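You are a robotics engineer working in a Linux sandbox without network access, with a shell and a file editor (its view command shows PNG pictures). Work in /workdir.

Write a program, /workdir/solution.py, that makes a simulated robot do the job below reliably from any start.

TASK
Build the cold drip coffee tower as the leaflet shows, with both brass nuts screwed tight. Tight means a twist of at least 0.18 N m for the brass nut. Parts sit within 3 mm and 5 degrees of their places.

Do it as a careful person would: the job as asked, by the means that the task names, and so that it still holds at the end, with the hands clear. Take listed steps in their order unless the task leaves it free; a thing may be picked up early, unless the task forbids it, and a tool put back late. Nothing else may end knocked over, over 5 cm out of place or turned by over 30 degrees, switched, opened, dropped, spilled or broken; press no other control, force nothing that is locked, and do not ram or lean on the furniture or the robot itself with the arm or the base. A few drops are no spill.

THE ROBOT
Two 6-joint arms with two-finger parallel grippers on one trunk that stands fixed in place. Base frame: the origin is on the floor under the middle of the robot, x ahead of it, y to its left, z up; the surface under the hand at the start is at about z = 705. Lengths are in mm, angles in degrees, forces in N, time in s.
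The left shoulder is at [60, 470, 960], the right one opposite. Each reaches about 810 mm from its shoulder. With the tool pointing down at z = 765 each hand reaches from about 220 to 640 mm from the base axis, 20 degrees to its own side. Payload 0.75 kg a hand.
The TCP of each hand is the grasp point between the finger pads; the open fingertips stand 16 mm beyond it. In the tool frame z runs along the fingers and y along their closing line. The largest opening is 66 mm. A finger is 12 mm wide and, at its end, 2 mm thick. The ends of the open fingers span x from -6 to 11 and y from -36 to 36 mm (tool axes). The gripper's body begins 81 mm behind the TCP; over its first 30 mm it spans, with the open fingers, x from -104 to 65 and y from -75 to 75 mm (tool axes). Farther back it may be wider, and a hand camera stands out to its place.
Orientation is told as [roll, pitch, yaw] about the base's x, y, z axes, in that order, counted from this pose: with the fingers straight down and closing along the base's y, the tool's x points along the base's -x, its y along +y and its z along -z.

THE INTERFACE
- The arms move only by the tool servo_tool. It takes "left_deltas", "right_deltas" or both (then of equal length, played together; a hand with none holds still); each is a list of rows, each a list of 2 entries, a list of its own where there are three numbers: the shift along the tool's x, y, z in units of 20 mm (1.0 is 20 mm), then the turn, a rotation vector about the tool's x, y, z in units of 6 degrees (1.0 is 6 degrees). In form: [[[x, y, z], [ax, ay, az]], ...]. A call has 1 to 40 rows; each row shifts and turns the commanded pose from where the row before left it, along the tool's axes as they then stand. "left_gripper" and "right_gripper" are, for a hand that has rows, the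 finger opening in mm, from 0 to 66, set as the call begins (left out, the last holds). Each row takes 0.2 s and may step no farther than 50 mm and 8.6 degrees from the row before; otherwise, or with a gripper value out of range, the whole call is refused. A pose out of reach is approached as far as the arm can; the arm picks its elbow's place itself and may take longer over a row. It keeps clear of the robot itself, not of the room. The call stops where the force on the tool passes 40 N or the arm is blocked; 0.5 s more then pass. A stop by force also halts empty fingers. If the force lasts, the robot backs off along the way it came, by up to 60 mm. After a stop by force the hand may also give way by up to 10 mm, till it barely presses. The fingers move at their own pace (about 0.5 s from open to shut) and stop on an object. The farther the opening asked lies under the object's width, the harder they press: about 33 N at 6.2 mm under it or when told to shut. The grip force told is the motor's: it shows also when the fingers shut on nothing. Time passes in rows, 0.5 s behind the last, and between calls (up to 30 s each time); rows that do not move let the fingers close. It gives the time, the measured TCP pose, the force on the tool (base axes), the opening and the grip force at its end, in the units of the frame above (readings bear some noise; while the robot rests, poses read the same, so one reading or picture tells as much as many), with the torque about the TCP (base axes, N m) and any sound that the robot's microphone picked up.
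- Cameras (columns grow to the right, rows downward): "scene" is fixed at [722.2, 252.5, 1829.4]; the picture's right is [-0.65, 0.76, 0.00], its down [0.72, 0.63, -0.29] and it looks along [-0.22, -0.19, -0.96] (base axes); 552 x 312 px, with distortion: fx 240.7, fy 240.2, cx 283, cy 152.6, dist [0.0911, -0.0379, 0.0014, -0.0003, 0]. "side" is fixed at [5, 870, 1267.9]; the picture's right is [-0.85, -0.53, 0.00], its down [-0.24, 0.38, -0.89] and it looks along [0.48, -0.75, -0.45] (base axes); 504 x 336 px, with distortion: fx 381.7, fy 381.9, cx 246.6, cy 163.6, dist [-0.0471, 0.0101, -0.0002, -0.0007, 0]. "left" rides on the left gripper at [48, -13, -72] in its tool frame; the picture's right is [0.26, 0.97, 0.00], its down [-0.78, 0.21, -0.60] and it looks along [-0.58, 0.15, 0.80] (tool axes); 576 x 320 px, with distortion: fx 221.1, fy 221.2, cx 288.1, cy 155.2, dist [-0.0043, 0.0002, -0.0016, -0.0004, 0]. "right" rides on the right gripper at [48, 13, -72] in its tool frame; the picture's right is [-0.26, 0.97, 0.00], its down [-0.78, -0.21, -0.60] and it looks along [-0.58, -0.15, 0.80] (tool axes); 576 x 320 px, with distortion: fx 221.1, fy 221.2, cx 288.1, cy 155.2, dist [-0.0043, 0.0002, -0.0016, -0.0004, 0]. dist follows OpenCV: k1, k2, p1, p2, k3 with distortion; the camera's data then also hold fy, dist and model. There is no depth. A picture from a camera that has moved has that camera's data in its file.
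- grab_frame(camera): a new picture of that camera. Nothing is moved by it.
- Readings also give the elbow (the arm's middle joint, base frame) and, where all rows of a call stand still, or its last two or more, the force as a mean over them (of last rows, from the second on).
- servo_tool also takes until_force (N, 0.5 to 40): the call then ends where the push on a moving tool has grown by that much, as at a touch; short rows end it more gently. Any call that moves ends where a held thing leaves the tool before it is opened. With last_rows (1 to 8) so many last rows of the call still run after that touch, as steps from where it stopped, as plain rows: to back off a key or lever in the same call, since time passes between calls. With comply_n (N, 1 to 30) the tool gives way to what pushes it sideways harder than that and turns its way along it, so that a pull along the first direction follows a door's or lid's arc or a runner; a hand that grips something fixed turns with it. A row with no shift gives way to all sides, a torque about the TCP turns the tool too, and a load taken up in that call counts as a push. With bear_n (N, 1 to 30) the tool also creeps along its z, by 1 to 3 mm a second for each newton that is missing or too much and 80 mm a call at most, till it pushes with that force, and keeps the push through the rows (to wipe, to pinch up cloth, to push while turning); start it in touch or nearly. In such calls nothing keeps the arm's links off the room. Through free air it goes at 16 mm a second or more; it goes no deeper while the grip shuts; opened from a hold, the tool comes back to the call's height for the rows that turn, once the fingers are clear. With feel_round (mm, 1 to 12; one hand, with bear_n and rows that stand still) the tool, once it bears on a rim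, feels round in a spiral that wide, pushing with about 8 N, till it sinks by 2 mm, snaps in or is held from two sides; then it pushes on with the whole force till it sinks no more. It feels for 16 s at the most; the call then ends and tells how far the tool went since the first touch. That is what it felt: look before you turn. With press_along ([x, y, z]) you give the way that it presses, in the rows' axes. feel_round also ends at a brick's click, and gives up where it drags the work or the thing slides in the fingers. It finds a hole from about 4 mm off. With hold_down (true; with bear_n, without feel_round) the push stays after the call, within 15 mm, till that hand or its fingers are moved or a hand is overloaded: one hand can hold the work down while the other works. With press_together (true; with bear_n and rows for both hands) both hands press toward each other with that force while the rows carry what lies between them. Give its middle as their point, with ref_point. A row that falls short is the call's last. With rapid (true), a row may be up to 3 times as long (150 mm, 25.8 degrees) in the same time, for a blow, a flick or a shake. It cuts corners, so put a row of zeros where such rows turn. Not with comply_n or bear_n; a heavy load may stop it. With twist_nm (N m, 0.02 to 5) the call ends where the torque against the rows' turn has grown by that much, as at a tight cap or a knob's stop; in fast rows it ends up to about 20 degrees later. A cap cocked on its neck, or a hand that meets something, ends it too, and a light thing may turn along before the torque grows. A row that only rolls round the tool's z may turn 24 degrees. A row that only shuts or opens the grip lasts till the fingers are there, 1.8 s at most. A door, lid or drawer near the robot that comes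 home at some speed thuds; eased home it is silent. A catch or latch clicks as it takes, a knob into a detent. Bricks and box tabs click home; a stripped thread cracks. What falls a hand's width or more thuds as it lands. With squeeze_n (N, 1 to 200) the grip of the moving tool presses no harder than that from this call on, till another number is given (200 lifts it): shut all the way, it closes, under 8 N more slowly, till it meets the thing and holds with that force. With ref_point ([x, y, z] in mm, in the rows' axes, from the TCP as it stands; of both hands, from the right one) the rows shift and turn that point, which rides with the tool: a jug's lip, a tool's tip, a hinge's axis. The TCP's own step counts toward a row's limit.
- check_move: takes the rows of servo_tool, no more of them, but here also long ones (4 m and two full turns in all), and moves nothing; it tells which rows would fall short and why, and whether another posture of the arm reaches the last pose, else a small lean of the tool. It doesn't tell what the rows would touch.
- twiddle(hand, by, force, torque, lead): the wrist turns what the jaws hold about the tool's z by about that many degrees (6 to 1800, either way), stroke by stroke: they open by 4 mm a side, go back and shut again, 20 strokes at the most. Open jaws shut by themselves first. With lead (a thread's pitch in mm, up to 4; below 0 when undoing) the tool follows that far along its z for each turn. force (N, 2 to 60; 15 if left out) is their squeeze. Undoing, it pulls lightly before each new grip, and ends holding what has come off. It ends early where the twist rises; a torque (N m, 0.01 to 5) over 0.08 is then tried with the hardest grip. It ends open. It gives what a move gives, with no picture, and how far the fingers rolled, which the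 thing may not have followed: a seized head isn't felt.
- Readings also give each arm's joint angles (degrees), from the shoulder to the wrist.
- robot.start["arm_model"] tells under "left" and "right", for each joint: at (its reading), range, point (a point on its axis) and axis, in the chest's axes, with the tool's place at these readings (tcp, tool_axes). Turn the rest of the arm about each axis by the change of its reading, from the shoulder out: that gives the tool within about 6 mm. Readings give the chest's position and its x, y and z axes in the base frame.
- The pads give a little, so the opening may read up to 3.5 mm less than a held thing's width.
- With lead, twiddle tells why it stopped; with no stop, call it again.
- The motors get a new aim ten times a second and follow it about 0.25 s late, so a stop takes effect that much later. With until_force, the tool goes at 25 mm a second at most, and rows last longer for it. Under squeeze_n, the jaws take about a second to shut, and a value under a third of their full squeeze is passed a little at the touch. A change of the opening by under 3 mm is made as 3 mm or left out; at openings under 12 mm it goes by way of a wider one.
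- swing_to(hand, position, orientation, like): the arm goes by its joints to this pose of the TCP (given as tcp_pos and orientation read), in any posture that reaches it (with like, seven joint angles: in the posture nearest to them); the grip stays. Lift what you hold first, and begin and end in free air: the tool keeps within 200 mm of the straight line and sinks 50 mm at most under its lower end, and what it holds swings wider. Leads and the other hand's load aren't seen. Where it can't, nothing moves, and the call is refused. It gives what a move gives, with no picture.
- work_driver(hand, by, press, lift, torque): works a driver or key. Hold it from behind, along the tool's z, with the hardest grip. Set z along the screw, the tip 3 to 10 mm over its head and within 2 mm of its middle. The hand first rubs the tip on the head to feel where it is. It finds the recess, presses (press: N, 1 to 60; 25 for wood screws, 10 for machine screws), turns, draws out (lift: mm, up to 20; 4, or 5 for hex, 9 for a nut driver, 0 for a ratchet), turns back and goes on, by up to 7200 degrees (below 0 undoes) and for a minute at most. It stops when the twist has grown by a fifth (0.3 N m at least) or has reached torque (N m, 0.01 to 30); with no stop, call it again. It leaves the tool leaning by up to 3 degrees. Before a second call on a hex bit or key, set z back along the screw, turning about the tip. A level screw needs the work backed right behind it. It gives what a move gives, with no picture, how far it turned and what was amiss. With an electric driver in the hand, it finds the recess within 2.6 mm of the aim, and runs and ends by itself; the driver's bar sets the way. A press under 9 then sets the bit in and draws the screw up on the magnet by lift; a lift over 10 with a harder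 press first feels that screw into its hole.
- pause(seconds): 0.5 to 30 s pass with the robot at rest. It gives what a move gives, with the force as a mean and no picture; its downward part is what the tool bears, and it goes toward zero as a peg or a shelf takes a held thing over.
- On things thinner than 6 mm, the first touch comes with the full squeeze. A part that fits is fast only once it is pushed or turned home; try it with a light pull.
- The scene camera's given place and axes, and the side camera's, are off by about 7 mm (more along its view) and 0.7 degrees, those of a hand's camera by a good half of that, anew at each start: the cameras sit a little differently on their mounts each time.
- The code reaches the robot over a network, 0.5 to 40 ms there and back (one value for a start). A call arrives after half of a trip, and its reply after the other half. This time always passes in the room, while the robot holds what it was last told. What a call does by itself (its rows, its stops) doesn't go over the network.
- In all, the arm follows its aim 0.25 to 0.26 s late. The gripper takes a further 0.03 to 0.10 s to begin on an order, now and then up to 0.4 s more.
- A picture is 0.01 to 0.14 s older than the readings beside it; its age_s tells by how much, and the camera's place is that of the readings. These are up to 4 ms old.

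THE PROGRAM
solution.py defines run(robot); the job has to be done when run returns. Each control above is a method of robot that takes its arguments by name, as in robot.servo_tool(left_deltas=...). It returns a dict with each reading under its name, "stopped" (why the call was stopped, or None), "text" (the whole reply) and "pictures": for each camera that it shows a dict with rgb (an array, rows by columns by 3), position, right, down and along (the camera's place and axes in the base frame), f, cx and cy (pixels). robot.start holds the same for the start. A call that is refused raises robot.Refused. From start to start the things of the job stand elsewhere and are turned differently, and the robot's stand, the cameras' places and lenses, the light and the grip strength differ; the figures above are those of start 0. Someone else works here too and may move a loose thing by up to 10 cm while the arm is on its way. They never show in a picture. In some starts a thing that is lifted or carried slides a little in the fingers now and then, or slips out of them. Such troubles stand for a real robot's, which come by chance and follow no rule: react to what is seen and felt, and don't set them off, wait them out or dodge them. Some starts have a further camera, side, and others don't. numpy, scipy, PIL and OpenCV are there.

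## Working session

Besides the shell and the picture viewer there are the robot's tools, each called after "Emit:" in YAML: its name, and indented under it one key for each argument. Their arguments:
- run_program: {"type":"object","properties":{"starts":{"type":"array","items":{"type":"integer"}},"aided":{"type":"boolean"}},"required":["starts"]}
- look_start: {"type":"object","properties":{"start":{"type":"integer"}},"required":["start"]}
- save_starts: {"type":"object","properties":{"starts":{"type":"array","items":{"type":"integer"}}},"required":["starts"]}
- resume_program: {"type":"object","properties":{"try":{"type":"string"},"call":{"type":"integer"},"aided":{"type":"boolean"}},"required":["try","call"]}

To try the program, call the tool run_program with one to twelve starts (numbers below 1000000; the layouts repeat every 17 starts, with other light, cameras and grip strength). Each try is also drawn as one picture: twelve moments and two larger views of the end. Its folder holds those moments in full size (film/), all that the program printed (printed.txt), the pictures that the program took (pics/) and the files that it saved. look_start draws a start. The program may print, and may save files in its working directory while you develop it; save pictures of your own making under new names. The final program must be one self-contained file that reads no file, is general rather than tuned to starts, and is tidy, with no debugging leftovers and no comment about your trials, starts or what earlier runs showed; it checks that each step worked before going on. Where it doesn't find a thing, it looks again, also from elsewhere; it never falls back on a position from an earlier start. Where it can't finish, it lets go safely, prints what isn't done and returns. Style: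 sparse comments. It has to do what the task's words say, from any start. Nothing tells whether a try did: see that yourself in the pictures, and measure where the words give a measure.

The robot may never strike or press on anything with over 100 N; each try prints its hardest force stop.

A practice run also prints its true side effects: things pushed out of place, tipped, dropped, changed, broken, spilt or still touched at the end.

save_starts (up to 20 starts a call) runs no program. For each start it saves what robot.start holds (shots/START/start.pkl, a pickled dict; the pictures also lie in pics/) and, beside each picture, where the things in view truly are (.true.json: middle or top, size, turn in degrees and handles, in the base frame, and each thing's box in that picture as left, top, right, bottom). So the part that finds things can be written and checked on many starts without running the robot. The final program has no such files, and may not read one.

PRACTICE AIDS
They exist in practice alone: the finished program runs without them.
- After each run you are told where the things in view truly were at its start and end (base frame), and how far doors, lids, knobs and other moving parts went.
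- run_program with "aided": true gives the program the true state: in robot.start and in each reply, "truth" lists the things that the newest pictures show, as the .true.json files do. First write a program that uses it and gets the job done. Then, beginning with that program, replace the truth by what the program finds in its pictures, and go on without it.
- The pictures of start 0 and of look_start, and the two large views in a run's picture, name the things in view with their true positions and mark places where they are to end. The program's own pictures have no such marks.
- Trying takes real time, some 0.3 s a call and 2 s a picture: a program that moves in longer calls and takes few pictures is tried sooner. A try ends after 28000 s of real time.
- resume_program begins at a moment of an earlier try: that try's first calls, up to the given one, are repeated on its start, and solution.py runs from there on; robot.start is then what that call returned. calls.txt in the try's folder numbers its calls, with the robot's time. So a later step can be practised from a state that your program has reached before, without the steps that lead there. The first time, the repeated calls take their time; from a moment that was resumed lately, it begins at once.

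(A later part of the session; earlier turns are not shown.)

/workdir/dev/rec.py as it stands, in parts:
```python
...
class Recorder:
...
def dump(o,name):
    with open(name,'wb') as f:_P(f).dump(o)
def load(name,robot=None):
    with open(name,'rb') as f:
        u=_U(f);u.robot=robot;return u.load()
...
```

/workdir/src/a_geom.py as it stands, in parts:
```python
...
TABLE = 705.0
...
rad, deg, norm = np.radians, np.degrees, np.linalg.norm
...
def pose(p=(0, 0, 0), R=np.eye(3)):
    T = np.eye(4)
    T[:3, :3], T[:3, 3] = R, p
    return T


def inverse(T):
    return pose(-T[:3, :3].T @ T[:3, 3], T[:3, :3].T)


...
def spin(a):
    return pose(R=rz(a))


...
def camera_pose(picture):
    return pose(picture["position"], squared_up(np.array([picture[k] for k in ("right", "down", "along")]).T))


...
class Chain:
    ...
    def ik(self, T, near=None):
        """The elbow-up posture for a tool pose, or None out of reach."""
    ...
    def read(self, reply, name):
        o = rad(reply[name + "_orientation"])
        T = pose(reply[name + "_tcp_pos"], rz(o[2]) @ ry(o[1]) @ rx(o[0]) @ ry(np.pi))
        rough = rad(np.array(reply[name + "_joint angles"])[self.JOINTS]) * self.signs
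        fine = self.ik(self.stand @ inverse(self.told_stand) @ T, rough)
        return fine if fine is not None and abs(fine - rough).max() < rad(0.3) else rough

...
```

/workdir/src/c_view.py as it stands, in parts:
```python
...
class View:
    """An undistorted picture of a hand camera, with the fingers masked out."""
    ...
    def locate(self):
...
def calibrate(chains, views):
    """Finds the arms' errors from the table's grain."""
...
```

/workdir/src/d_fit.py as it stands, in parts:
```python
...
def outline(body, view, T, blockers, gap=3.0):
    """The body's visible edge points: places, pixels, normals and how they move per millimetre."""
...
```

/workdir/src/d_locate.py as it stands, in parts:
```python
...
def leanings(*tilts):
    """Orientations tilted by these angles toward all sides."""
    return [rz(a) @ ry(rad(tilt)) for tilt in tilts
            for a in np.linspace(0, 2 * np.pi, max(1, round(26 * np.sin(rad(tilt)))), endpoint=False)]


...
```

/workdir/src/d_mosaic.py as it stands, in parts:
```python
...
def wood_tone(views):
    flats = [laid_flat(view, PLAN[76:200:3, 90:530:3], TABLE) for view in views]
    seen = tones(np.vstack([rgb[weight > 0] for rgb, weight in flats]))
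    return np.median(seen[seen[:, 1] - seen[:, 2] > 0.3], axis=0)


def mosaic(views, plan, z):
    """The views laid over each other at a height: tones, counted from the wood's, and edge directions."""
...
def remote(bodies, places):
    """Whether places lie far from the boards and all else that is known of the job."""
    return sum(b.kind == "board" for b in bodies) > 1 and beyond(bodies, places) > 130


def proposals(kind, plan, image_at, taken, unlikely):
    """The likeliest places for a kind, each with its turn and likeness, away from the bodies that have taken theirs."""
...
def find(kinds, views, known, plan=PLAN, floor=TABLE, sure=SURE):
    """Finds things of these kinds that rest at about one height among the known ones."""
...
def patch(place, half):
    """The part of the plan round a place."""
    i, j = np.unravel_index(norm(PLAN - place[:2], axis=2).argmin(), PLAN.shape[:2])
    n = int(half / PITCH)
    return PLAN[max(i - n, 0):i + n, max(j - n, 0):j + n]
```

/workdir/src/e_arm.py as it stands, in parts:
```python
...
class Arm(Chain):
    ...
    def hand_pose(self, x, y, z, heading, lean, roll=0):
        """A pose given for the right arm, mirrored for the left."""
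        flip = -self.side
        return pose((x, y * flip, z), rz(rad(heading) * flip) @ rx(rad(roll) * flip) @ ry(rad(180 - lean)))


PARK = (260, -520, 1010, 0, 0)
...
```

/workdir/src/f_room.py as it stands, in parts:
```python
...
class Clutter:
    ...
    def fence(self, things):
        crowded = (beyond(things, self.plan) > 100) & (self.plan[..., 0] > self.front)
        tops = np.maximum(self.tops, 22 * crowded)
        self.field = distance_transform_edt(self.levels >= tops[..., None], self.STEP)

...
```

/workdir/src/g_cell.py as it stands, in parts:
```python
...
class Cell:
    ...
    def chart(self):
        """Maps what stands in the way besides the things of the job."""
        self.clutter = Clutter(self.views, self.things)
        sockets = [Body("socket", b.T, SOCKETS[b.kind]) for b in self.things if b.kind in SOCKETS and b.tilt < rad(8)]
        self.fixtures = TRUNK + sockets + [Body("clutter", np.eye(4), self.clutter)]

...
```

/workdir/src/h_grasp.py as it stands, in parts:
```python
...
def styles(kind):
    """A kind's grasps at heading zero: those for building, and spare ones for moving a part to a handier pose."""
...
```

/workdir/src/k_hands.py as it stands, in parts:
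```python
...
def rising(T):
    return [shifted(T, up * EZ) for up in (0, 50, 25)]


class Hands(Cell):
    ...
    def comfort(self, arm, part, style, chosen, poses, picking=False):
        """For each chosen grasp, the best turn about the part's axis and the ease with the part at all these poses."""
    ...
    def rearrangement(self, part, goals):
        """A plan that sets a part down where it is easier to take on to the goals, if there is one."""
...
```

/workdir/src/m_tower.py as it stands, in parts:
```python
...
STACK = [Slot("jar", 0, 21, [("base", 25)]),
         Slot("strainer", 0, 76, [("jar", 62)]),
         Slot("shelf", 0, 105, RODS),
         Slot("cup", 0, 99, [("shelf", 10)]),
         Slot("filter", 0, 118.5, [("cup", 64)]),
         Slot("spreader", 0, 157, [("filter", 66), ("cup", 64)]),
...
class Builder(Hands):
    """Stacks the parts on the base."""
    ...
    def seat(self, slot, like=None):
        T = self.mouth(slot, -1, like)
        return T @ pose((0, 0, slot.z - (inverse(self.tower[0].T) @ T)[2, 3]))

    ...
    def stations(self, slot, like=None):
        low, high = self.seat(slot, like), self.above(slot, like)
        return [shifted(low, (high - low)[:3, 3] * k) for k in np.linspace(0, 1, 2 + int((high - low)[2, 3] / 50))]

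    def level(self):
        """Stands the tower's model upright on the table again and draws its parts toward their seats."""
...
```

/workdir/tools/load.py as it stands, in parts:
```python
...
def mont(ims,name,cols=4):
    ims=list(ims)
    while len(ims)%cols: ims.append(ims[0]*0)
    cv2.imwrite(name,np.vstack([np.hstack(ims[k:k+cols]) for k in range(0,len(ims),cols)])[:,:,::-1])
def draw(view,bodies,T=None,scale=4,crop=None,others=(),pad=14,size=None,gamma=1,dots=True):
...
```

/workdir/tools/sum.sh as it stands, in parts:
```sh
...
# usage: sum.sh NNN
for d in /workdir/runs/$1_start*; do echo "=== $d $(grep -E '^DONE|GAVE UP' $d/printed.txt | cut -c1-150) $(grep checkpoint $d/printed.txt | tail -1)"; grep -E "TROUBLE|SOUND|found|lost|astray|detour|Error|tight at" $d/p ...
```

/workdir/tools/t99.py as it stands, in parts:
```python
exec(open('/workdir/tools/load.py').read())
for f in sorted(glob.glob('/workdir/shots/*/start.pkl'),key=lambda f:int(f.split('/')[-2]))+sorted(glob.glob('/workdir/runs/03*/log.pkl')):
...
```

View /workdir/v/a.png

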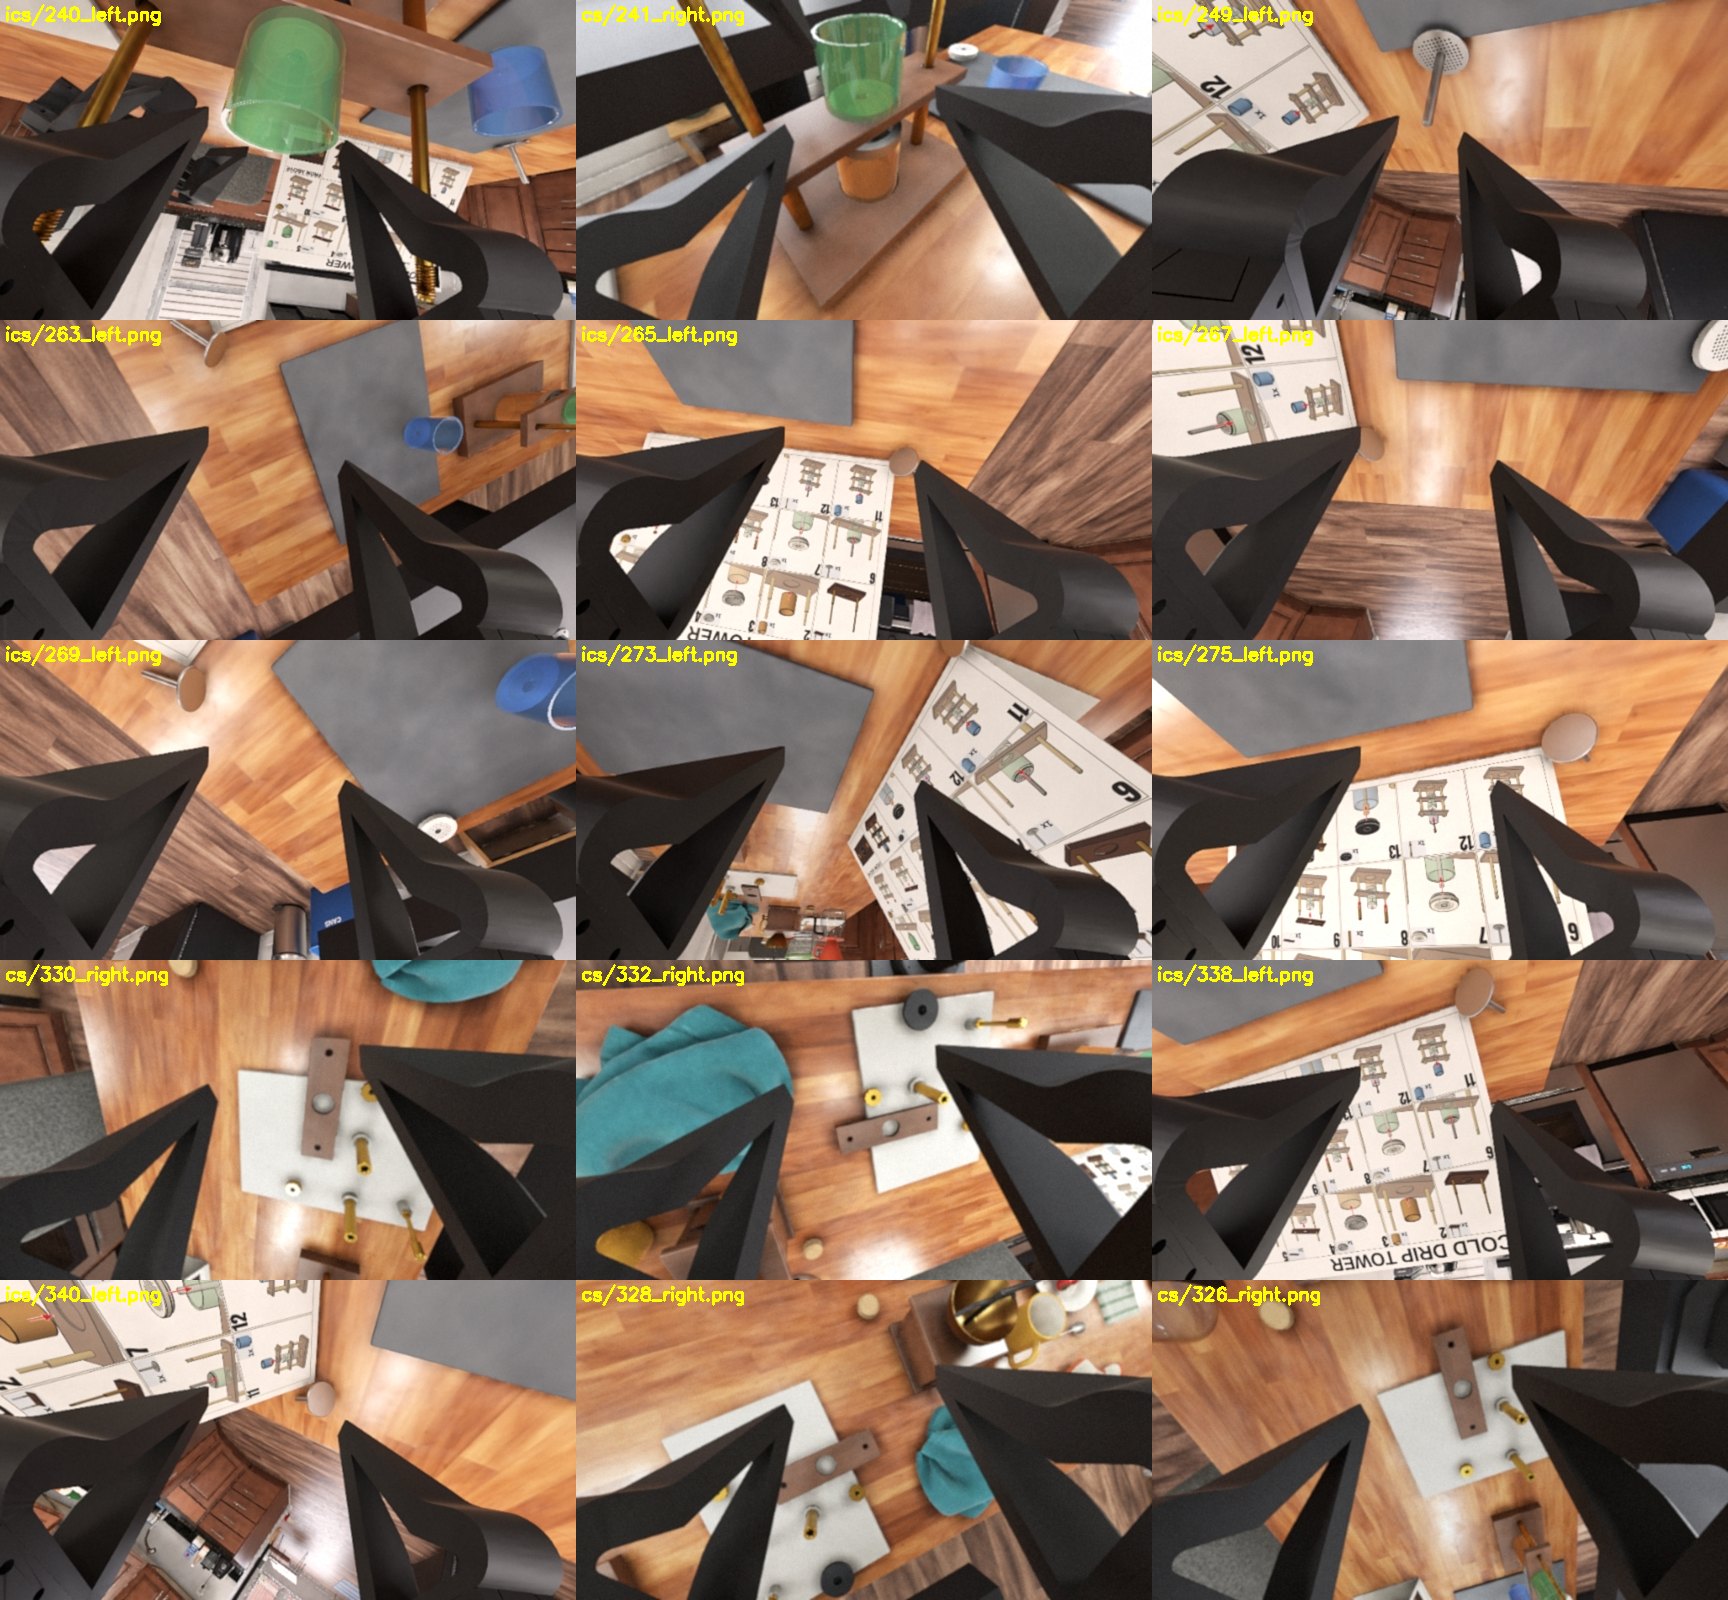

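```bash
cd /workdir && cat > tools/clean_views.py <<'EOF'
import json
def clean_cell(run,start):
    S=pickle.load(open(f'/workdir/shots/{start}/start.pkl','rb'));r=Recorder.__new__(Recorder);r.__dict__.update(start=S)
    return Builder(r)
def clean_views(run,c,lo,hi,opening=66):
    V=[]
    for f in sorted(glob.glob(f'/workdir/runs/{run}/pics/*.png')):
        n=int(os.path.basename(f).split('_')[0])
        if n==0 or not lo<=n<=hi: continue
        p=json.load(open(f[:-4]+'.json'));p['rgb']=cv2.imread(f)[:,:,::-1].copy();a=c.arms['right' in f]
        T=a.stand@inverse(a.told_stand)@camera_pose(p)@inverse(a.told_mount)
        V.append(View(p,a,a.ik(T),opening));V[-1].n=n
    return V
EOF
cat > tools/t86.py <<'EOF'
exec(open('/workdir/tools/load.py').read());exec(open('/workdir/tools/clean_views.py').read())
run='035_start86'
if not os.path.exists('ck/c86.pkl'):
    c=clean_cell(run,86);c.views=clean_views(run,c,1,999)[:24];calibrate(c.arms,c.views)
    for a in c.arms:a.wood=wood_tone([v for v in c.views if v.chain is a]);a.told=a.ik(a.hand_pose(*PARK))-a.offsets
    c.things=find(["board","board","base"]+[s.kind for s in STACK],c.views,[]);c.chart()
    c.tower=[b for b in c.things if b.kind=='base'];c.level();c.tower[0].T=pose((350,-23,705),c.tower[0].T[:3,:3])
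    for slot in STACK[:4]:
        p=[b for b in c.things if b.kind==slot.kind][0];p.T=c.seat(slot);c.tower.append(p);c.slots.append(slot)
    f=[b for b in c.things if b.kind=='filter'][0];V=clean_views(run,c,263,277)+clean_views(run,c,338,340)
    g=find(['filter'],V,[b for b in c.things if b is not f],patch(np.array([629,472]),80),TABLE,np.inf)[0];print(g.middle,g.T,g.merit);f.T=g.T
    c.clutter.fence(c.things);c.extra=V;dump(c,'ck/c86.pkl')
c=load('ck/c86.pkl');f=[b for b in c.things if b.kind=='filter'][0];a=c.arms[0]
for name,fx in (('all',c.fixtures),('no clutter',c.fixtures[:-1])):
    c.fixtures=fx
    for st in styles('filter'):
        t,m=c.comfort(a,f,st,np.arange(len(st.grasps)),rising(f.T),True);k=m.argmax();T=f.T@spin(t[k])@st.grasps[k];print(name,m.max(),T[:3,2],T[:3,0],m.round())
c=load('ck/c86.pkl');t=c.clutter.tops;P=c.clutter.plan
for i in range(58,36,-1): print(int(P[i,0,0]),''.join('%2d'%v if v else ' .' for v in t[i,135:105:-1]))
print(P[0,135,1],P[0,106,1])
EOF
python tools/t86.py
```

```text
[634.52 400.35 748.33] [[  0.41  -0.02   0.91 604.49]
 [  0.     1.     0.02 399.74]
 [ -0.91  -0.01   0.41 734.66]
 [  0.     0.     0.     1.  ]] 1.0931602291246048
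all -12.115770388450668 [ 0.12 -0.49 -0.86] [-0.97  0.11 -0.2 ] [-99. -99. -99. -99. -98. -98. -98. -98. -98. -98. -12. -12.]
all -7.645056818755791 [ 0.81  0.42 -0.41] [-0.54  0.27 -0.79] [-99. -99. -99. -99. -32.  -8. -10. -14. -10. -12. -14. -16. -99. -99. -99. -99. -99. -99. -99. -98. -98. -98. -98. -98. -98. -12. -12. -12. -12. -12.  -8. -17. -98. -98. -98. -99.]
no clutter 14.785469089638477 [ 0.16 -0.25 -0.95] [-0.98  0.05 -0.17] [-99. -99. -99. -99. -98. -98. -98. -98. -98. -98.  15.  15.]
no clutter 14.785469089638477 [ 0.16 -0.25 -0.95] [-0.98  0.05 -0.17] [ -99.  -99.  -99.  -99.  -32.   -2.   13.   13.   13.   13.   13. -100.  -99.  -99.  -99.  -99.  -99.  -99.  -99.  -98.  -98.  -98.  -98.  -98.  -98.   15.   15.   15.   15.   15.   12.  -17.  -98.  -98.  -98.  -99.]
750  . . . . . . . . . . 1 7161616161616161818202020202021212121
740  . . . . . . . . . . 110192020202020202020202020202021212323
730  . . . . . . . . . . .12192121212121212121212121212121212323
720  . . . . . . . . . . .12192121212121212121212121212121212323
710  . . . . . . . . . . .12192121212121212121212121212121212323
700  . . . . . . . . . . .12192121212121212121212121212121212323
690  . . . . . . . . . . .12192121212121212121212121212121212323
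680  . . . . . . . . . . .12192121212121212121212121212121212323
670  . . . . . . . . . . .12142121212121212121212121212121212323
660  . . . . . . . . . . .12142121212121212121212121212121212323
650  . . . . . . . . . . . 9142121212121212121212121212121212323
640  . . . . . . . . . . . 7142121212121212121212121212121212323
630  . . . . . . . . . . . 6112121212121212121212121212121212323
620  . . . . . . . . . . . . . . . . . . . . . . . . . . . . . .
610  . . . . . . . . . . . . . . . . . . . . . . . . . . . . . .
600  . . . . . . . . . . . . . . . . . . . . . . . . . . . . . .
590  . . . . . . . . . . . . . . . . . . . . . . . . . . . . . .
580  . . . . . . . . . . . . . . . . . . . . . . . . . . . . . .
570  . . . . . . . . . . . . . . . . . . . . . . . . . . . . . .
560  . . . . . . . . . . . . . . . . . . . . . . . . . . . . . .
550  . . . . . . . . . . . . . . . . . . . . . . . . . . . . . .
540  . . . . . . . . . . . . . . . . . . . . . . . . . . . . . .
550.0 260.0
```

```bash
cd /workdir && rm -f v/*.png; cat > tools/t86b.py <<'EOF'
exec(open('/workdir/tools/load.py').read());exec(open('/workdir/tools/clean_views.py').read())
c=load('ck/c86.pkl');f=[b for b in c.things if b.kind=='filter'][0];a=c.arms[0];others=[b for b in c.things if b is not f]
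V=c.extra;print([v.n for v in V])
for name,W in (('first',V[:4]),('all',V)):
    plan=patch(np.array([513,395]),210);image_at=functools.cache(lambda z: mosaic(W, plan, TABLE + z))
    print(name,[(p.round(),round(float(l),2)) for p,t,l in itertools.islice(proposals('filter',plan,image_at,others,remote(others,plan)),10)])
    for half in (12,24):
        t0=time.time();b=locate('filter',np.r_[629,472,TABLE],leanings(94,108),W,others,half);print(b.middle,deg(b.tilt),b.T[:3,2],b.score,b.seen,b.merit,time.time()-t0)
f.T=b.T;c.clutter.fence(c.things)
for st in styles('filter'):
    t,m=c.comfort(a,f,st,np.arange(len(st.grasps)),rising(f.T),True);k=m.argmax();T=f.T@spin(t[k])@st.grasps[k];print(m.max(),T[:3,2],T[:3,0],m.round())
d=c.rearrangement(f,c.stations(STACK[4]));print(d and d.merit)
mont([draw(v,[b],None,crop=True,size=300,others=others) for v in V if len(outline(b,v,v.T,[b])[1])],'v/a.png',5)
im=image_at(9)[...,:3];im=np.nan_to_num(im)+a.wood;rgb=np.exp(np.stack([im[...,0]+im[...,1]-(im[...,1]+im[...,2])/3,im[...,0]-(im[...,1]+im[...,2])/3,im[...,0]+im[...,2]-(im[...,1]+im[...,2])/3],-1))-12
cv2.imwrite('v/b.png',cv2.resize(rgb.clip(0,255).astype(np.uint8)[::-1,::-1,::-1],None,fx=4,fy=4))
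EOF
python tools/t86b.py
```

```text
[263, 265, 267, 269, 273, 275, 277, 338, 340]
first [(array([660., 310.]), 0.69), (array([640., 312.]), 0.65), (array([638., 402.]), 0.64), (array([655., 398.]), 0.66), (array([552., 358.]), 0.82), (array([538., 370.]), 0.74), (array([690., 298.]), 0.69), (array([645., 295.]), 0.55), (array([678., 405.]), 0.64), (array([548., 185.]), 0.76)]
[625.23 471.24 716.62] 106.02867685594029 [ 0.82  0.5  -0.28] 0.6164451766191542 190 0.7043030809495581 0.22164297103881836
[625.24 471.27 716.69] 105.9866083713108 [ 0.82  0.5  -0.28] 0.6260250286498947 192 0.7190383432088993 0.2163405418395996
all [(array([635., 312.]), 0.71), (array([635., 400.]), 0.66), (array([550., 358.]), 0.77), (array([652., 308.]), 0.69), (array([655., 398.]), 0.69), (array([690., 185.]), 0.82), (array([648., 230.]), 0.55), (array([540., 372.]), 0.73), (array([640., 190.]), 0.36), (array([640., 210.]), 0.4)]
[624.09 473.49 716.92] 105.52412320855186 [ 0.79  0.55 -0.27] 0.6457840542493478 476 0.9883671976646466 0.3846900463104248
[618.76 474.7  715.56] 110.07930512592685 [ 0.69  0.63 -0.34] 0.5659228564248041 478 0.8203430546790113 0.4381716251373291
-48.660317869796934 [ 0.46 -0.76 -0.47] [-0.69 -0.63  0.34] [-99. -99. -98. -98. -98. -98. -98. -98. -98. -98. -98. -49.]
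-2.603536432393775 [ 0.23 -0.11 -0.97] [-0.66 -0.75 -0.07] [-33. -17.  -8. -13. -13.  -6.  -4.  -8. -10. -99. -99. -99. -99. -99. -99. -99. -99. -98. -98. -98. -98. -98. -98. -98. -98. -98. -98. -48.  -8.  -3.  -7. -12. -12. -12.  -8. -19.]
None
```

View /workdir/v/a.png

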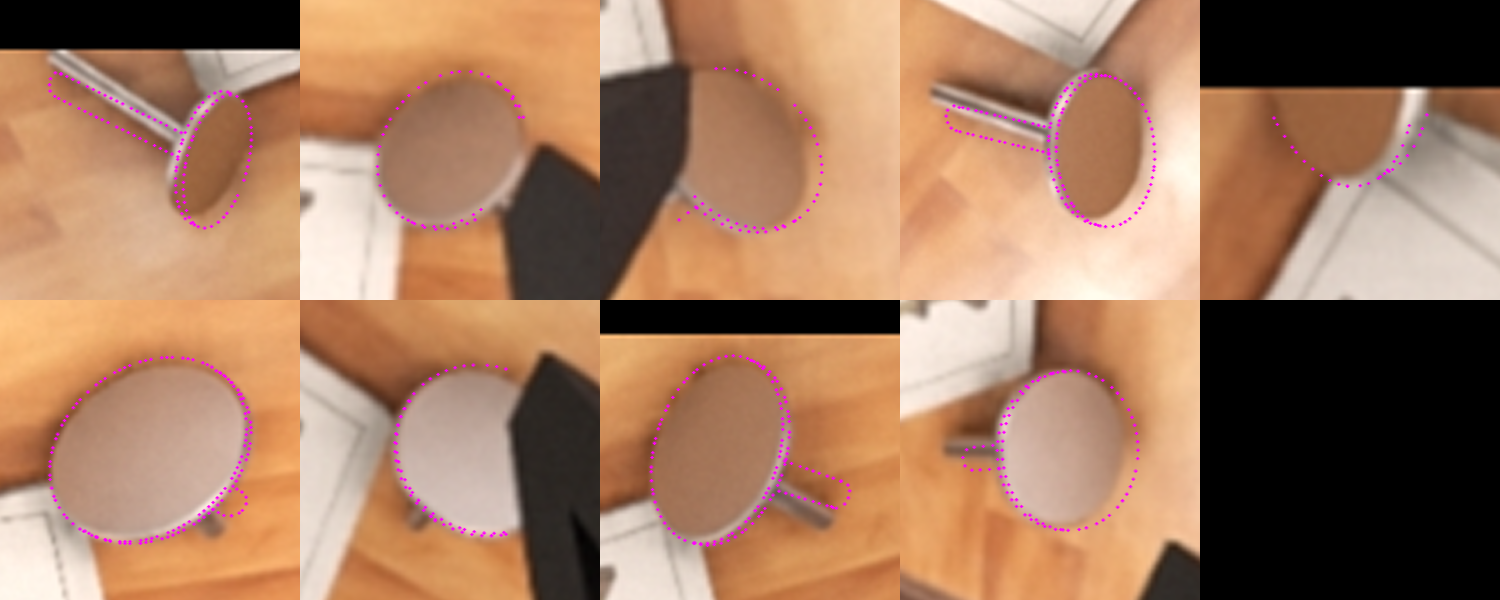

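```bash
cd /workdir && for f in runs/02[7-9]*/printed.txt runs/03[0-4]*/printed.txt; do grep -A6 "left the tool" $f | grep -E "TROUBLE.*left the tool|lost from|found" | sed 's/np.float64//g; s/array//g; s/the commanded pose is now the measured one//; s/the [a-z]* arm was stopped: //; s/the held thing left the tool;//; s/install > lay > //' | cut -c1-130 | sed "s|^|$(echo $f | cut -d/ -f2) |"; done | head -90
```

```text
028_start29 !! TROUBLE call 466 t 803: stopped in row 6 (right hand):   @ bring > travel > follow > send > play
028_start29  469   lost from the hand nut 0.0 [ 266.14 -251.76  845.31]
028_start37 !! TROUBLE call 529 t 946: stopped in row 3 (left hand):   @ install > screw > stroke > roll > play
030_start29 !! TROUBLE call 468 t 805: stopped in row 6 (right hand):   @ bring > travel > follow > send > play
030_start29  471   lost from the hand nut 0.0 [ 262.76 -257.6   840.51]
030_start29  482   found [('nut', ([ 240., -265.,  723.]), 0, (1.54))]
030_start29  491   found [('nut', ([ 240., -265.,  722.]), 0, (1.64))]
030_start29 !! TROUBLE call 803 t 1310: stopped in row 3 (left hand):   @ fetch > pick > travel > follow > send > play
031_start19 !! TROUBLE call 386 t 714: stopped in row 4 (right hand):   @ thread > sink > send > play
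031_start19  391   lost from the hand shelf 0.0 [360.01  -7.49 952.64]
031_start19  409   found [('shelf', ([358.,  -8., 909.]), 0, (1.56))]
031_start19  416   found [('shelf', ([358.,  -8., 909.]), 1, (1.64))]
031_start19 !! TROUBLE call 554 t 984: stopped in row 3 (left hand):   @ install > screw > tighten > roll > play
031_start22 !! TROUBLE call 122 t 256: stopped in row 7 (left hand):   @ fetch > pick > line > send > play
031_start22  124   lost from the hand strainer 0.0 [435.51 417.35 768.49]
031_start22  136   found [('strainer', ([446., 489., 713.]), 179, (1.28))]
031_start22  145   found [('strainer', ([446., 489., 713.]), 179, (1.53))]
031_start24 !! TROUBLE call 145 t 297: stopped in row 5 (left hand):   @ fetch > pick > line > send > play
031_start24  147   lost from the hand strainer 0.0 [367.38 333.84 754.72]
031_start24  159   found [('strainer', ([373., 333., 723.]), 0, (1.92))]
031_start24  168   found [('strainer', ([373., 333., 723.]), 0, (2.12))]
031_start24 !! TROUBLE call 177 t 370: stopped in row 7 (left hand):   @ fetch > pick > line > send > play
031_start24  179   lost from the hand strainer 0.0 [369.41 332.28 769.43]
031_start24  191   found [('strainer', ([373., 332., 723.]), 0, (1.91))]
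031_start24  200   found [('strainer', ([373., 332., 723.]), 0, (2.13))]
031_start24 !! TROUBLE call 330 t 641: stopped in row 3 (left hand):   @ fetch > pick > travel > follow > send > play
031_start25 !! TROUBLE call 120 t 268: stopped in row 39 (left hand):   @ bring > travel > follow > send > play
031_start25  122   lost from the hand strainer 0.0 [346.33   5.17 818.55]
031_start25  141   found [('strainer', ([ 519., -175.,  739.]), 120, (1.06)), ('strainer', ([349.,   6., 789.]), 0, (2.06)), ('strainer', ([34
031_start25  148   found [('strainer', ([349.,   6., 789.]), 0, (2.2)), ('strainer', ([349.,   6., 789.]), 0, (2.13))]
031_start25 !! TROUBLE call 539 t 991: stopped in row 3 (left hand):   @ install > screw > tighten > roll > play
031_start25 !! TROUBLE call 580 t 1044: stopped in row 3 (left hand):   @ install > screw > tighten > roll > play
031_start25 !! TROUBLE call 636 t 1112: stopped in row 3 (left hand):   @ install > screw > tighten > roll > play
031_start25 !! TROUBLE call 678 t 1166: stopped in row 3 (left hand):   @ install > screw > tighten > roll > play
031_start25 !! TROUBLE call 985 t 1605: stopped in row 3 (right hand):   @ install > screw > tighten > roll > play
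031_start25 !! TROUBLE call 1024 t 1677: stopped in row 3 (right hand):   @ install > screw > tighten > roll > play
031_start25 !! TROUBLE call 1064 t 1747: stopped in row 3 (right hand):   @ install > screw > tighten > roll > play
031_start25 !! TROUBLE call 1511 t 2620: stopped in row 6 (left hand):   @ fetch > pick > line > send > play
031_start25 1513   lost from the hand lid 0.0 [274.7  -26.31 965.33]
031_start25 1537   found [('lid', ([ 299., -133.,  994.]), 50, (0.9)), ('lid', ([280., -28., 921.]), 3, (1.11))]
031_start25 1544   found [('lid', ([280., -28., 921.]), 1, (1.28))]
031_start26 !! TROUBLE call 532 t 949: stopped in row 3 (left hand):   @ install > screw > tighten > roll > play
031_start28 !! TROUBLE call 90 t 204: stopped in row 7 (left hand):   @ fetch > pick > line > send > play
031_start28   92   lost from the hand jar 0.0 [493.1  253.41 788.66]
031_start28  104   found [('jar', ([493., 254., 741.]), 11, (1.46))]
031_start28  113   found [('jar', ([493., 254., 741.]), 11, (1.81))]
031_start31 !! TROUBLE call 575 t 1026: stopped in row 3 (right hand):   @ install > screw > tighten > roll > play
031_start31 !! TROUBLE call 598 t 1060: stopped in row 3 (right hand):   @ install > screw > tighten > roll > play
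031_start31 !! TROUBLE call 631 t 1108: stopped in row 3 (right hand):   @ install > screw > tighten > roll > play
031_start31 !! TROUBLE call 664 t 1153: stopped in row 3 (right hand):   @ install > screw > tighten > roll > play
031_start31 !! TROUBLE call 688 t 1190: stopped in row 3 (right hand):   @ install > screw > tighten > roll > play
031_start31 !! TROUBLE call 722 t 1237: stopped in row 3 (right hand):   @ install > screw > tighten > roll > play
031_start31 !! TROUBLE call 910 t 1527: stopped in row 3 (right hand):   @ install > screw > tighten > roll > play
032_start39 !! TROUBLE call 90 t 196: stopped in row 7 (left hand):   @ fetch > pick > line > send > play
032_start39   92   lost from the hand jar 0.0 [467.35 240.26 791.05]
032_start39  104   found [('jar', ([466., 243., 744.]), 0, (1.44))]
032_start39  113   found [('jar', ([466., 242., 745.]), 0, (1.64))]
032_start42 !! TROUBLE call 241 t 526: stopped in row 5 (right hand):   @ fetch > pick > line > send > play
032_start42  244   lost from the hand shelf 0.0 [ 475.6  -323.73  755.07]
032_start42  255   found [('shelf', ([ 475., -325.,  717.]), 0, (1.67))]
032_start42  264   found [('shelf', ([ 475., -325.,  717.]), 0, (1.81))]
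032_start43 !! TROUBLE call 425 t 768: stopped in row 5 (right hand):   @ bring > travel > follow > send > play
032_start43  428   lost from the hand nut 0.0 [ 520.81 -459.2   835.64]
032_start43  439   found [('nut', ([ 522., -465.,  715.]), 48, (1.46))]
032_start43  448   found [('nut', ([ 522., -465.,  715.]), 48, (1.49))]
032_start44 !! TROUBLE call 379 t 702: stopped in row 6 (right hand):   @ fetch > pick > line > send > play
032_start44  382   lost from the hand shelf 0.0 [ 535.46 -225.25  760.96]
032_start44  393   found [('shelf', ([ 536., -224.,  718.]), 0, (1.91))]
032_start44  400   found [('shelf', ([ 536., -224.,  718.]), 0, (2.0))]
033_start54 !! TROUBLE call 352 t 677: stopped in row 6 (left hand):   @ fetch > pick > line > send > play
033_start54  354   lost from the hand spreader 0.0 [218.04 353.58 759.08]
033_start54  366   found [('spreader', ([212., 353., 718.]), 17, (1.77))]
033_start54  373   found [('spreader', ([212., 353., 718.]), 16, (1.89))]
033_start54 !! TROUBLE call 577 t 1108: stopped in row 4 (right hand):   @ lower > line > send > play
033_start54  582   lost from the hand shelf 0.0 [345.66 -11.3  907.99]
033_start64 !! TROUBLE call 754 t 1273: stopped in row 4 (left hand):   @ bring > travel > follow > send > play
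033_start64  756   lost from the hand tank 0.0 [412.54 302.   856.92]
033_start64  768   found [('tank', ([411., 301., 751.]), 0, (1.58))]
033_start64  777   found [('tank', ([411., 301., 752.]), 0, (1.88))]
033_start64 !! TROUBLE call 820 t 1400: stopped in row 7 (right hand):   @ fetch > pick > line > send > play
033_start64  823   lost from the hand valve 0.0 [ 272.23 -199.12  808.69]
033_start64  834   found [('valve', ([ 271., -203.,  763.]), 5, (1.17))]
033_start64  843   found [('valve', ([ 271., -203.,  763.]), 5, (1.56))]
034_start71 !! TROUBLE call 554 t 984: stopped in row 6 (right hand):   @ fetch > pick > line > send > play
034_start71  557   lost from the hand nut 0.0 [ 369.65 -405.44  755.76]
034_start71  567   found [('nut', ([ 369., -405.,  715.]), 13, (1.23))]
034_start71  574   found [('nut', ([ 369., -405.,  715.]), 14, (1.36))]
034_start78 !! TROUBLE call 176 t 374: stopped in row 6 (right hand):   @ fetch > pick > line > send > play
034_start78  179   lost from the hand shelf 0.0 [ 537.74 -224.25  769.29]
034_start78  189   found [('shelf', ([ 533., -224.,  719.]), 5, (1.93))]
```

```bash
cd /workdir && ls && wc -l src/*.py && cat src/g_cell.py
```

```text
ck
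dev
final.sh
mk.sh
pics
runs
shots
sol_035.py
solution.py
src
src_old4
src_old5
src_old6
src_old7
src_old8
src_old9
start0
tools
v
   206 src/a_geom.py
   177 src/b_shapes.py
   177 src/c_view.py
   128 src/d_fit.py
    82 src/d_locate.py
   204 src/d_mosaic.py
   197 src/e_arm.py
   110 src/f_room.py
   218 src/g_cell.py
    77 src/h_grasp.py
   204 src/k_hands.py
   546 src/m_tower.py
     9 src/y_run.py
  2335 total


# ---------------------------------------------------------------- the two arms in the room

class Cell:
    """The arms, what is known of the room, and moves that keep clear of it."""

    def __init__(self, robot):
        self.arms = []
        self.arms += [Arm(robot, name, self.arms) for name in ("left", "right")]
        self.things, self.fixtures, self.views = [], list(TRUNK), []
        self.lost, self.tried, self.clutter = [], [], None

    def other(self, arm):
        return self.arms[arm is self.arms[0]]

    def obstacles(self, *leave):
        held = [arm.held for arm in self.arms]
        return [b for b in self.things + self.fixtures if b not in leave and b not in held]

    def outfit(self, arm):
        """The balls of the hand and of what it holds."""
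        hand = hand_balls(arm.opening, arm.side)
        return hand if arm.held is None else np.vstack([hand, carried(arm.hold, arm.held.shape.balls())])

    def room(self, arm, postures, hand, bodies, both=True):
        """The least gap in each posture; to the other arm it counts 25 mm less."""
        balls = np.array([arm_balls(arm, q, hand) for q in postures])
        least = gaps(balls, bodies).min(1)
        if both:
            other = self.other(arm)
            theirs = arm_balls(other, other.q, self.outfit(other))[::2]
            for k, mine in enumerate(balls[:, ::2]):
                least[k] = min(least[k], apart(mine, theirs) - 25)
        return least

    def route(self, arm, start, goal, margin=18.0):
        """Postures that lead to the goal through free air."""
        hand, bodies = self.outfit(arm), self.obstacles()
        ends = self.room(arm, [start, goal], hand, bodies)
        lever = np.array([500, 500, 450, 200, 220, 110.0])

        def free(a, b):
            qs = np.linspace(a, b, int(norm((b - a) * lever) / 14) + 2)
            needs = [gap - 1.5 + 0.08 * norm((qs - q) * lever, axis=1) for q, gap in zip((start, goal), ends)]
            return (self.room(arm, qs, hand, bodies) >= np.minimum(*needs).clip(max=margin)).all()

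        if free(start, goal):
            return [goal]
        nodes = []
        for q, up, back in itertools.product((start, goal), (0, 40, 90, 160, 240), (0, 50, 120)):
            T = arm.fk(q)
            ways = unit((arm.shoulder - T[:3, 3]) * [1, 1, 0]), -T[:3, 2] * [1, 1, 0]
            nodes += [arm.ik(shifted(T, up * EZ + back * way)) for way in ways[:1 + (back > 0)]]
        for share in DICE.uniform(0, 1, 50):
            nodes.append(start + (goal - start) * share + rad([0, -20, 5, 0, 0, 0]) + DICE.normal(size=6) * rad(14))
        nodes = [q for q in nodes if q is not None and arm.slack(q) > 0]
        nodes = [q for q, gap in zip(nodes, self.room(arm, nodes, hand, bodies)) if gap > margin]
        nodes = np.array([start, goal] + nodes)
        costs, known = norm((nodes[:, None] - nodes) * lever, axis=2) + 40, set()
        costs[0, 1] = costs[1, 0] = np.inf
        for _ in range(400):
            before = dijkstra(costs, indices=0, return_predecessors=True)[1]
            if before[1] < 0:
                break
            path = [1]
            while path[0]:
                path.insert(0, before[path[0]])
            for edge in zip(path, path[1:]):
                if edge not in known and not free(*nodes[list(edge)]):
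                    costs[edge] = costs[edge[::-1]] = np.inf
                    break
                known.add(edge)
            else:
                return list(nodes[path[1:]])
        raise Trouble(f"the {arm.name} arm finds no free way")

    def raised(self, arm, q):
        """The posture lifted till the hand and its load clear all that may stand on the table."""
        T, balls = arm.fk(q), self.outfit(arm)
        up = TABLE + 125 - (apply(T, balls[:, :3])[:, 2] - balls[:, 3]).min()
        high = arm.ik(shifted(T, up * EZ))
        usable = up > 15 and high is not None and arm.slack(high) > 0
        return high if usable and self.room(arm, [high], balls, self.obstacles())[0] > 18 else q

    def travel(self, arm, goal):
        if arm.astray():
            say("    astray")  # DEV
            arm.anchor()
        stops = [arm.q, goal]
        if norm((arm.fk(goal) - arm.T)[:2, 3]) > 110:
            stops[1:1] = [self.raised(arm, q) for q in stops]
        arm.follow([q for a, b in zip(stops, stops[1:]) if (a != b).any() for q in self.route(arm, a, b)] or [goal])

    def park(self, arm):
        goal = arm.ik(arm.hand_pose(*PARK))
        if abs(goal - arm.q).max() > rad(5):
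            self.travel(arm, goal)
            arm.anchor()

    def survey(self):
        """Looks over the table with both hands and calibrates the arms on those pictures."""
        for arm in self.arms:
            arm.anchor()
            if arm.T[2, 3] < 1000:
                arm.line(shifted(arm.T, (1010 - arm.T[2, 3]) * EZ), 25)
            arm.follow([arm.ik(arm.hand_pose(*PARK))])
        for arm in self.arms:
            for place in SURVEY:
                arm.follow([arm.ik(arm.hand_pose(*place))], rest=2)
                self.views.append(arm.look())
            arm.follow([arm.ik(arm.hand_pose(*PARK))])
        calibrate(self.arms, self.views)
        for arm in self.arms:
            arm.anchor()
            arm.wood = wood_tone([view for view in self.views if view.chain is arm])

    def overview(self):
        """New pictures of the whole table."""
        views = []
        for arm in self.arms:
            if arm.held is None:
                self.park(self.other(arm))
                arm.grip(OPEN, 1)
                for place in SURVEY:
                    T = arm.hand_pose(*place)
                    views += self.look_from(arm, [arm.ik(shifted(T, up * EZ)) for up in (-20, 30, 80)])
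        return views

    def look_from(self, arm, postures):
        """A picture from the first of these postures that can be reached, if any."""
        for q in postures:
            if q is not None and arm.slack(q) > 0 and self.room(arm, [q], self.outfit(arm), self.obstacles())[0] > 25:
                try:
                    route = self.route(arm, arm.q, q)
                except Trouble:
                    continue
                arm.follow(route, rest=2)
                return [arm.look()]
        return []

    def look_at(self, point, distance=260, elevations=(58, 75, 42)):
        """Pictures of a place from four sides, taken by the nearer free hand."""
        arm = min((arm for arm in self.arms if arm.held is None), key=lambda arm: norm(arm.shoulder - point))
        if self.other(arm).held is None:
            self.park(self.other(arm))
        arm.grip(OPEN, 1)
        views, home = [], np.arctan2(*(arm.shoulder - point)[1::-1])
        for azimuth in home + rad([-90, 0, 90, 180]):
            aside = np.array(list(itertools.product(rad([0, -35, 35]), rad(elevations))))
            directions = [heading_to(azimuth + a, e) for a, e in aside]
            posts = [(abs(aside[k] - aside[0]).sum() + more / 200 + 0.3 * abs(q - arm.q).sum() + abs(q[3]) / 2, q)
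                     for more in (0, 70) for q, k, gap in viewpoints(self, arm, point, directions, distance + more)
                     if gap > 30]
            views += self.look_from(arm, [q for _, q in sorted(posts, key=lambda p: p[0])[:3]])
        for view in views:
            view.hidden = hand_solids(self.other(arm))
        return views

    def chart(self):
        """Maps what stands in the way besides the things of the job."""
        self.clutter = Clutter(self.views, self.things)
        sockets = [Body("socket", b.T, SOCKETS[b.kind]) for b in self.things if b.kind in SOCKETS and b.tilt < rad(8)]
        self.fixtures = TRUNK + sockets + [Body("clutter", np.eye(4), self.clutter)]

    def seek(self, kinds):
        """Finds things of these kinds on the table and looks closer at those in doubt."""
        found = find(kinds, self.views, self.things)
        say("  seek", [(b.kind, b.middle.round(), round(deg(b.tilt)), round(b.merit, 2)) for b in found if len(kinds) < 5 or b.merit < 1.5])  # DEV
        self.things += found
        self.chart()
        doubtful = [b for b in found if b.merit <= SURE]
        for body in doubtful:
            self.views += self.look_at(body.middle)
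        self.things = [b for b in self.things if b not in doubtful]
        self.things += [b for b in find([b.kind for b in doubtful], self.views, self.things) if b.merit > LIKELY]
        say("  again", [(b.kind, b.middle.round(), round(deg(b.tilt)), round(b.merit, 2)) for b in self.things if b not in found])  # DEV

    def take_stock(self, kinds):
        """Finds all the things and what else stands in the way."""
        for attempt in range(3):
            missing = list((collections.Counter(kinds) - collections.Counter(b.kind for b in self.things)).elements())
            if set(missing) <= {"board"} and attempt:
                break
            if attempt == 2:
                raise Trouble("not found: " + ", ".join(missing))
            self.views += self.overview() if attempt else []
            self.seek(missing)
        self.chart()
        self.views = [next(view for view in self.views if view.chain is arm) for arm in self.arms]

    def find_again(self, part, floors=()):
        """Looks for a part near where it was last, on the table or at these heights, then over the whole table."""
        others, last = [b for b in self.things if b is not part], part.middle

        def best(views, plans):
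            found = [b for plan, floor in plans for b in find([part.kind], views, others, plan, floor, np.inf)]
            say("  found", [(b.kind, b.middle.round(), round(deg(b.tilt)), round(b.merit, 2)) for b in found])  # DEV
            return max(found, key=lambda b: b.merit, default=None)

        views = self.look_at(np.r_[last[:2], np.mean([TABLE, *floors]) + 30])
        for plan, enough in ((patch(last, 170 + part.shape.radius), LIKELY), (PLAN, 1.0)):
            if plan is PLAN:
                views += self.overview()
            guess = best(views, [(plan, TABLE)] + [(patch(last, 130), floor) for floor in floors]) if views else None
            if guess is not None:
                part.T = guess.T
                views += self.look_at(guess.middle, 165 + part.shape.radius, (45, 58, 32))
                heights = [floor for floor in (TABLE, *floors) if abs(floor - guess.floor) < 40]
                guess = best(views, [(patch(guess.middle, 50 + part.shape.radius), floor) for floor in heights])
            keep(views, [guess] * (guess is not None), others)  # DEV
            if guess is not None and guess.merit > enough:
                part.T = guess.T
                if part.kind in ("sleeve", "shelf") and part.T[2, 2] < 0:
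                    part.T = part.T @ pose(2 * part.shape.middle, rx(np.pi))
                return self.clutter.fence(self.things)
        part.T = shifted(part.T, last - part.middle)
        raise Trouble(f"the {part.kind} is nowhere to be seen")
```

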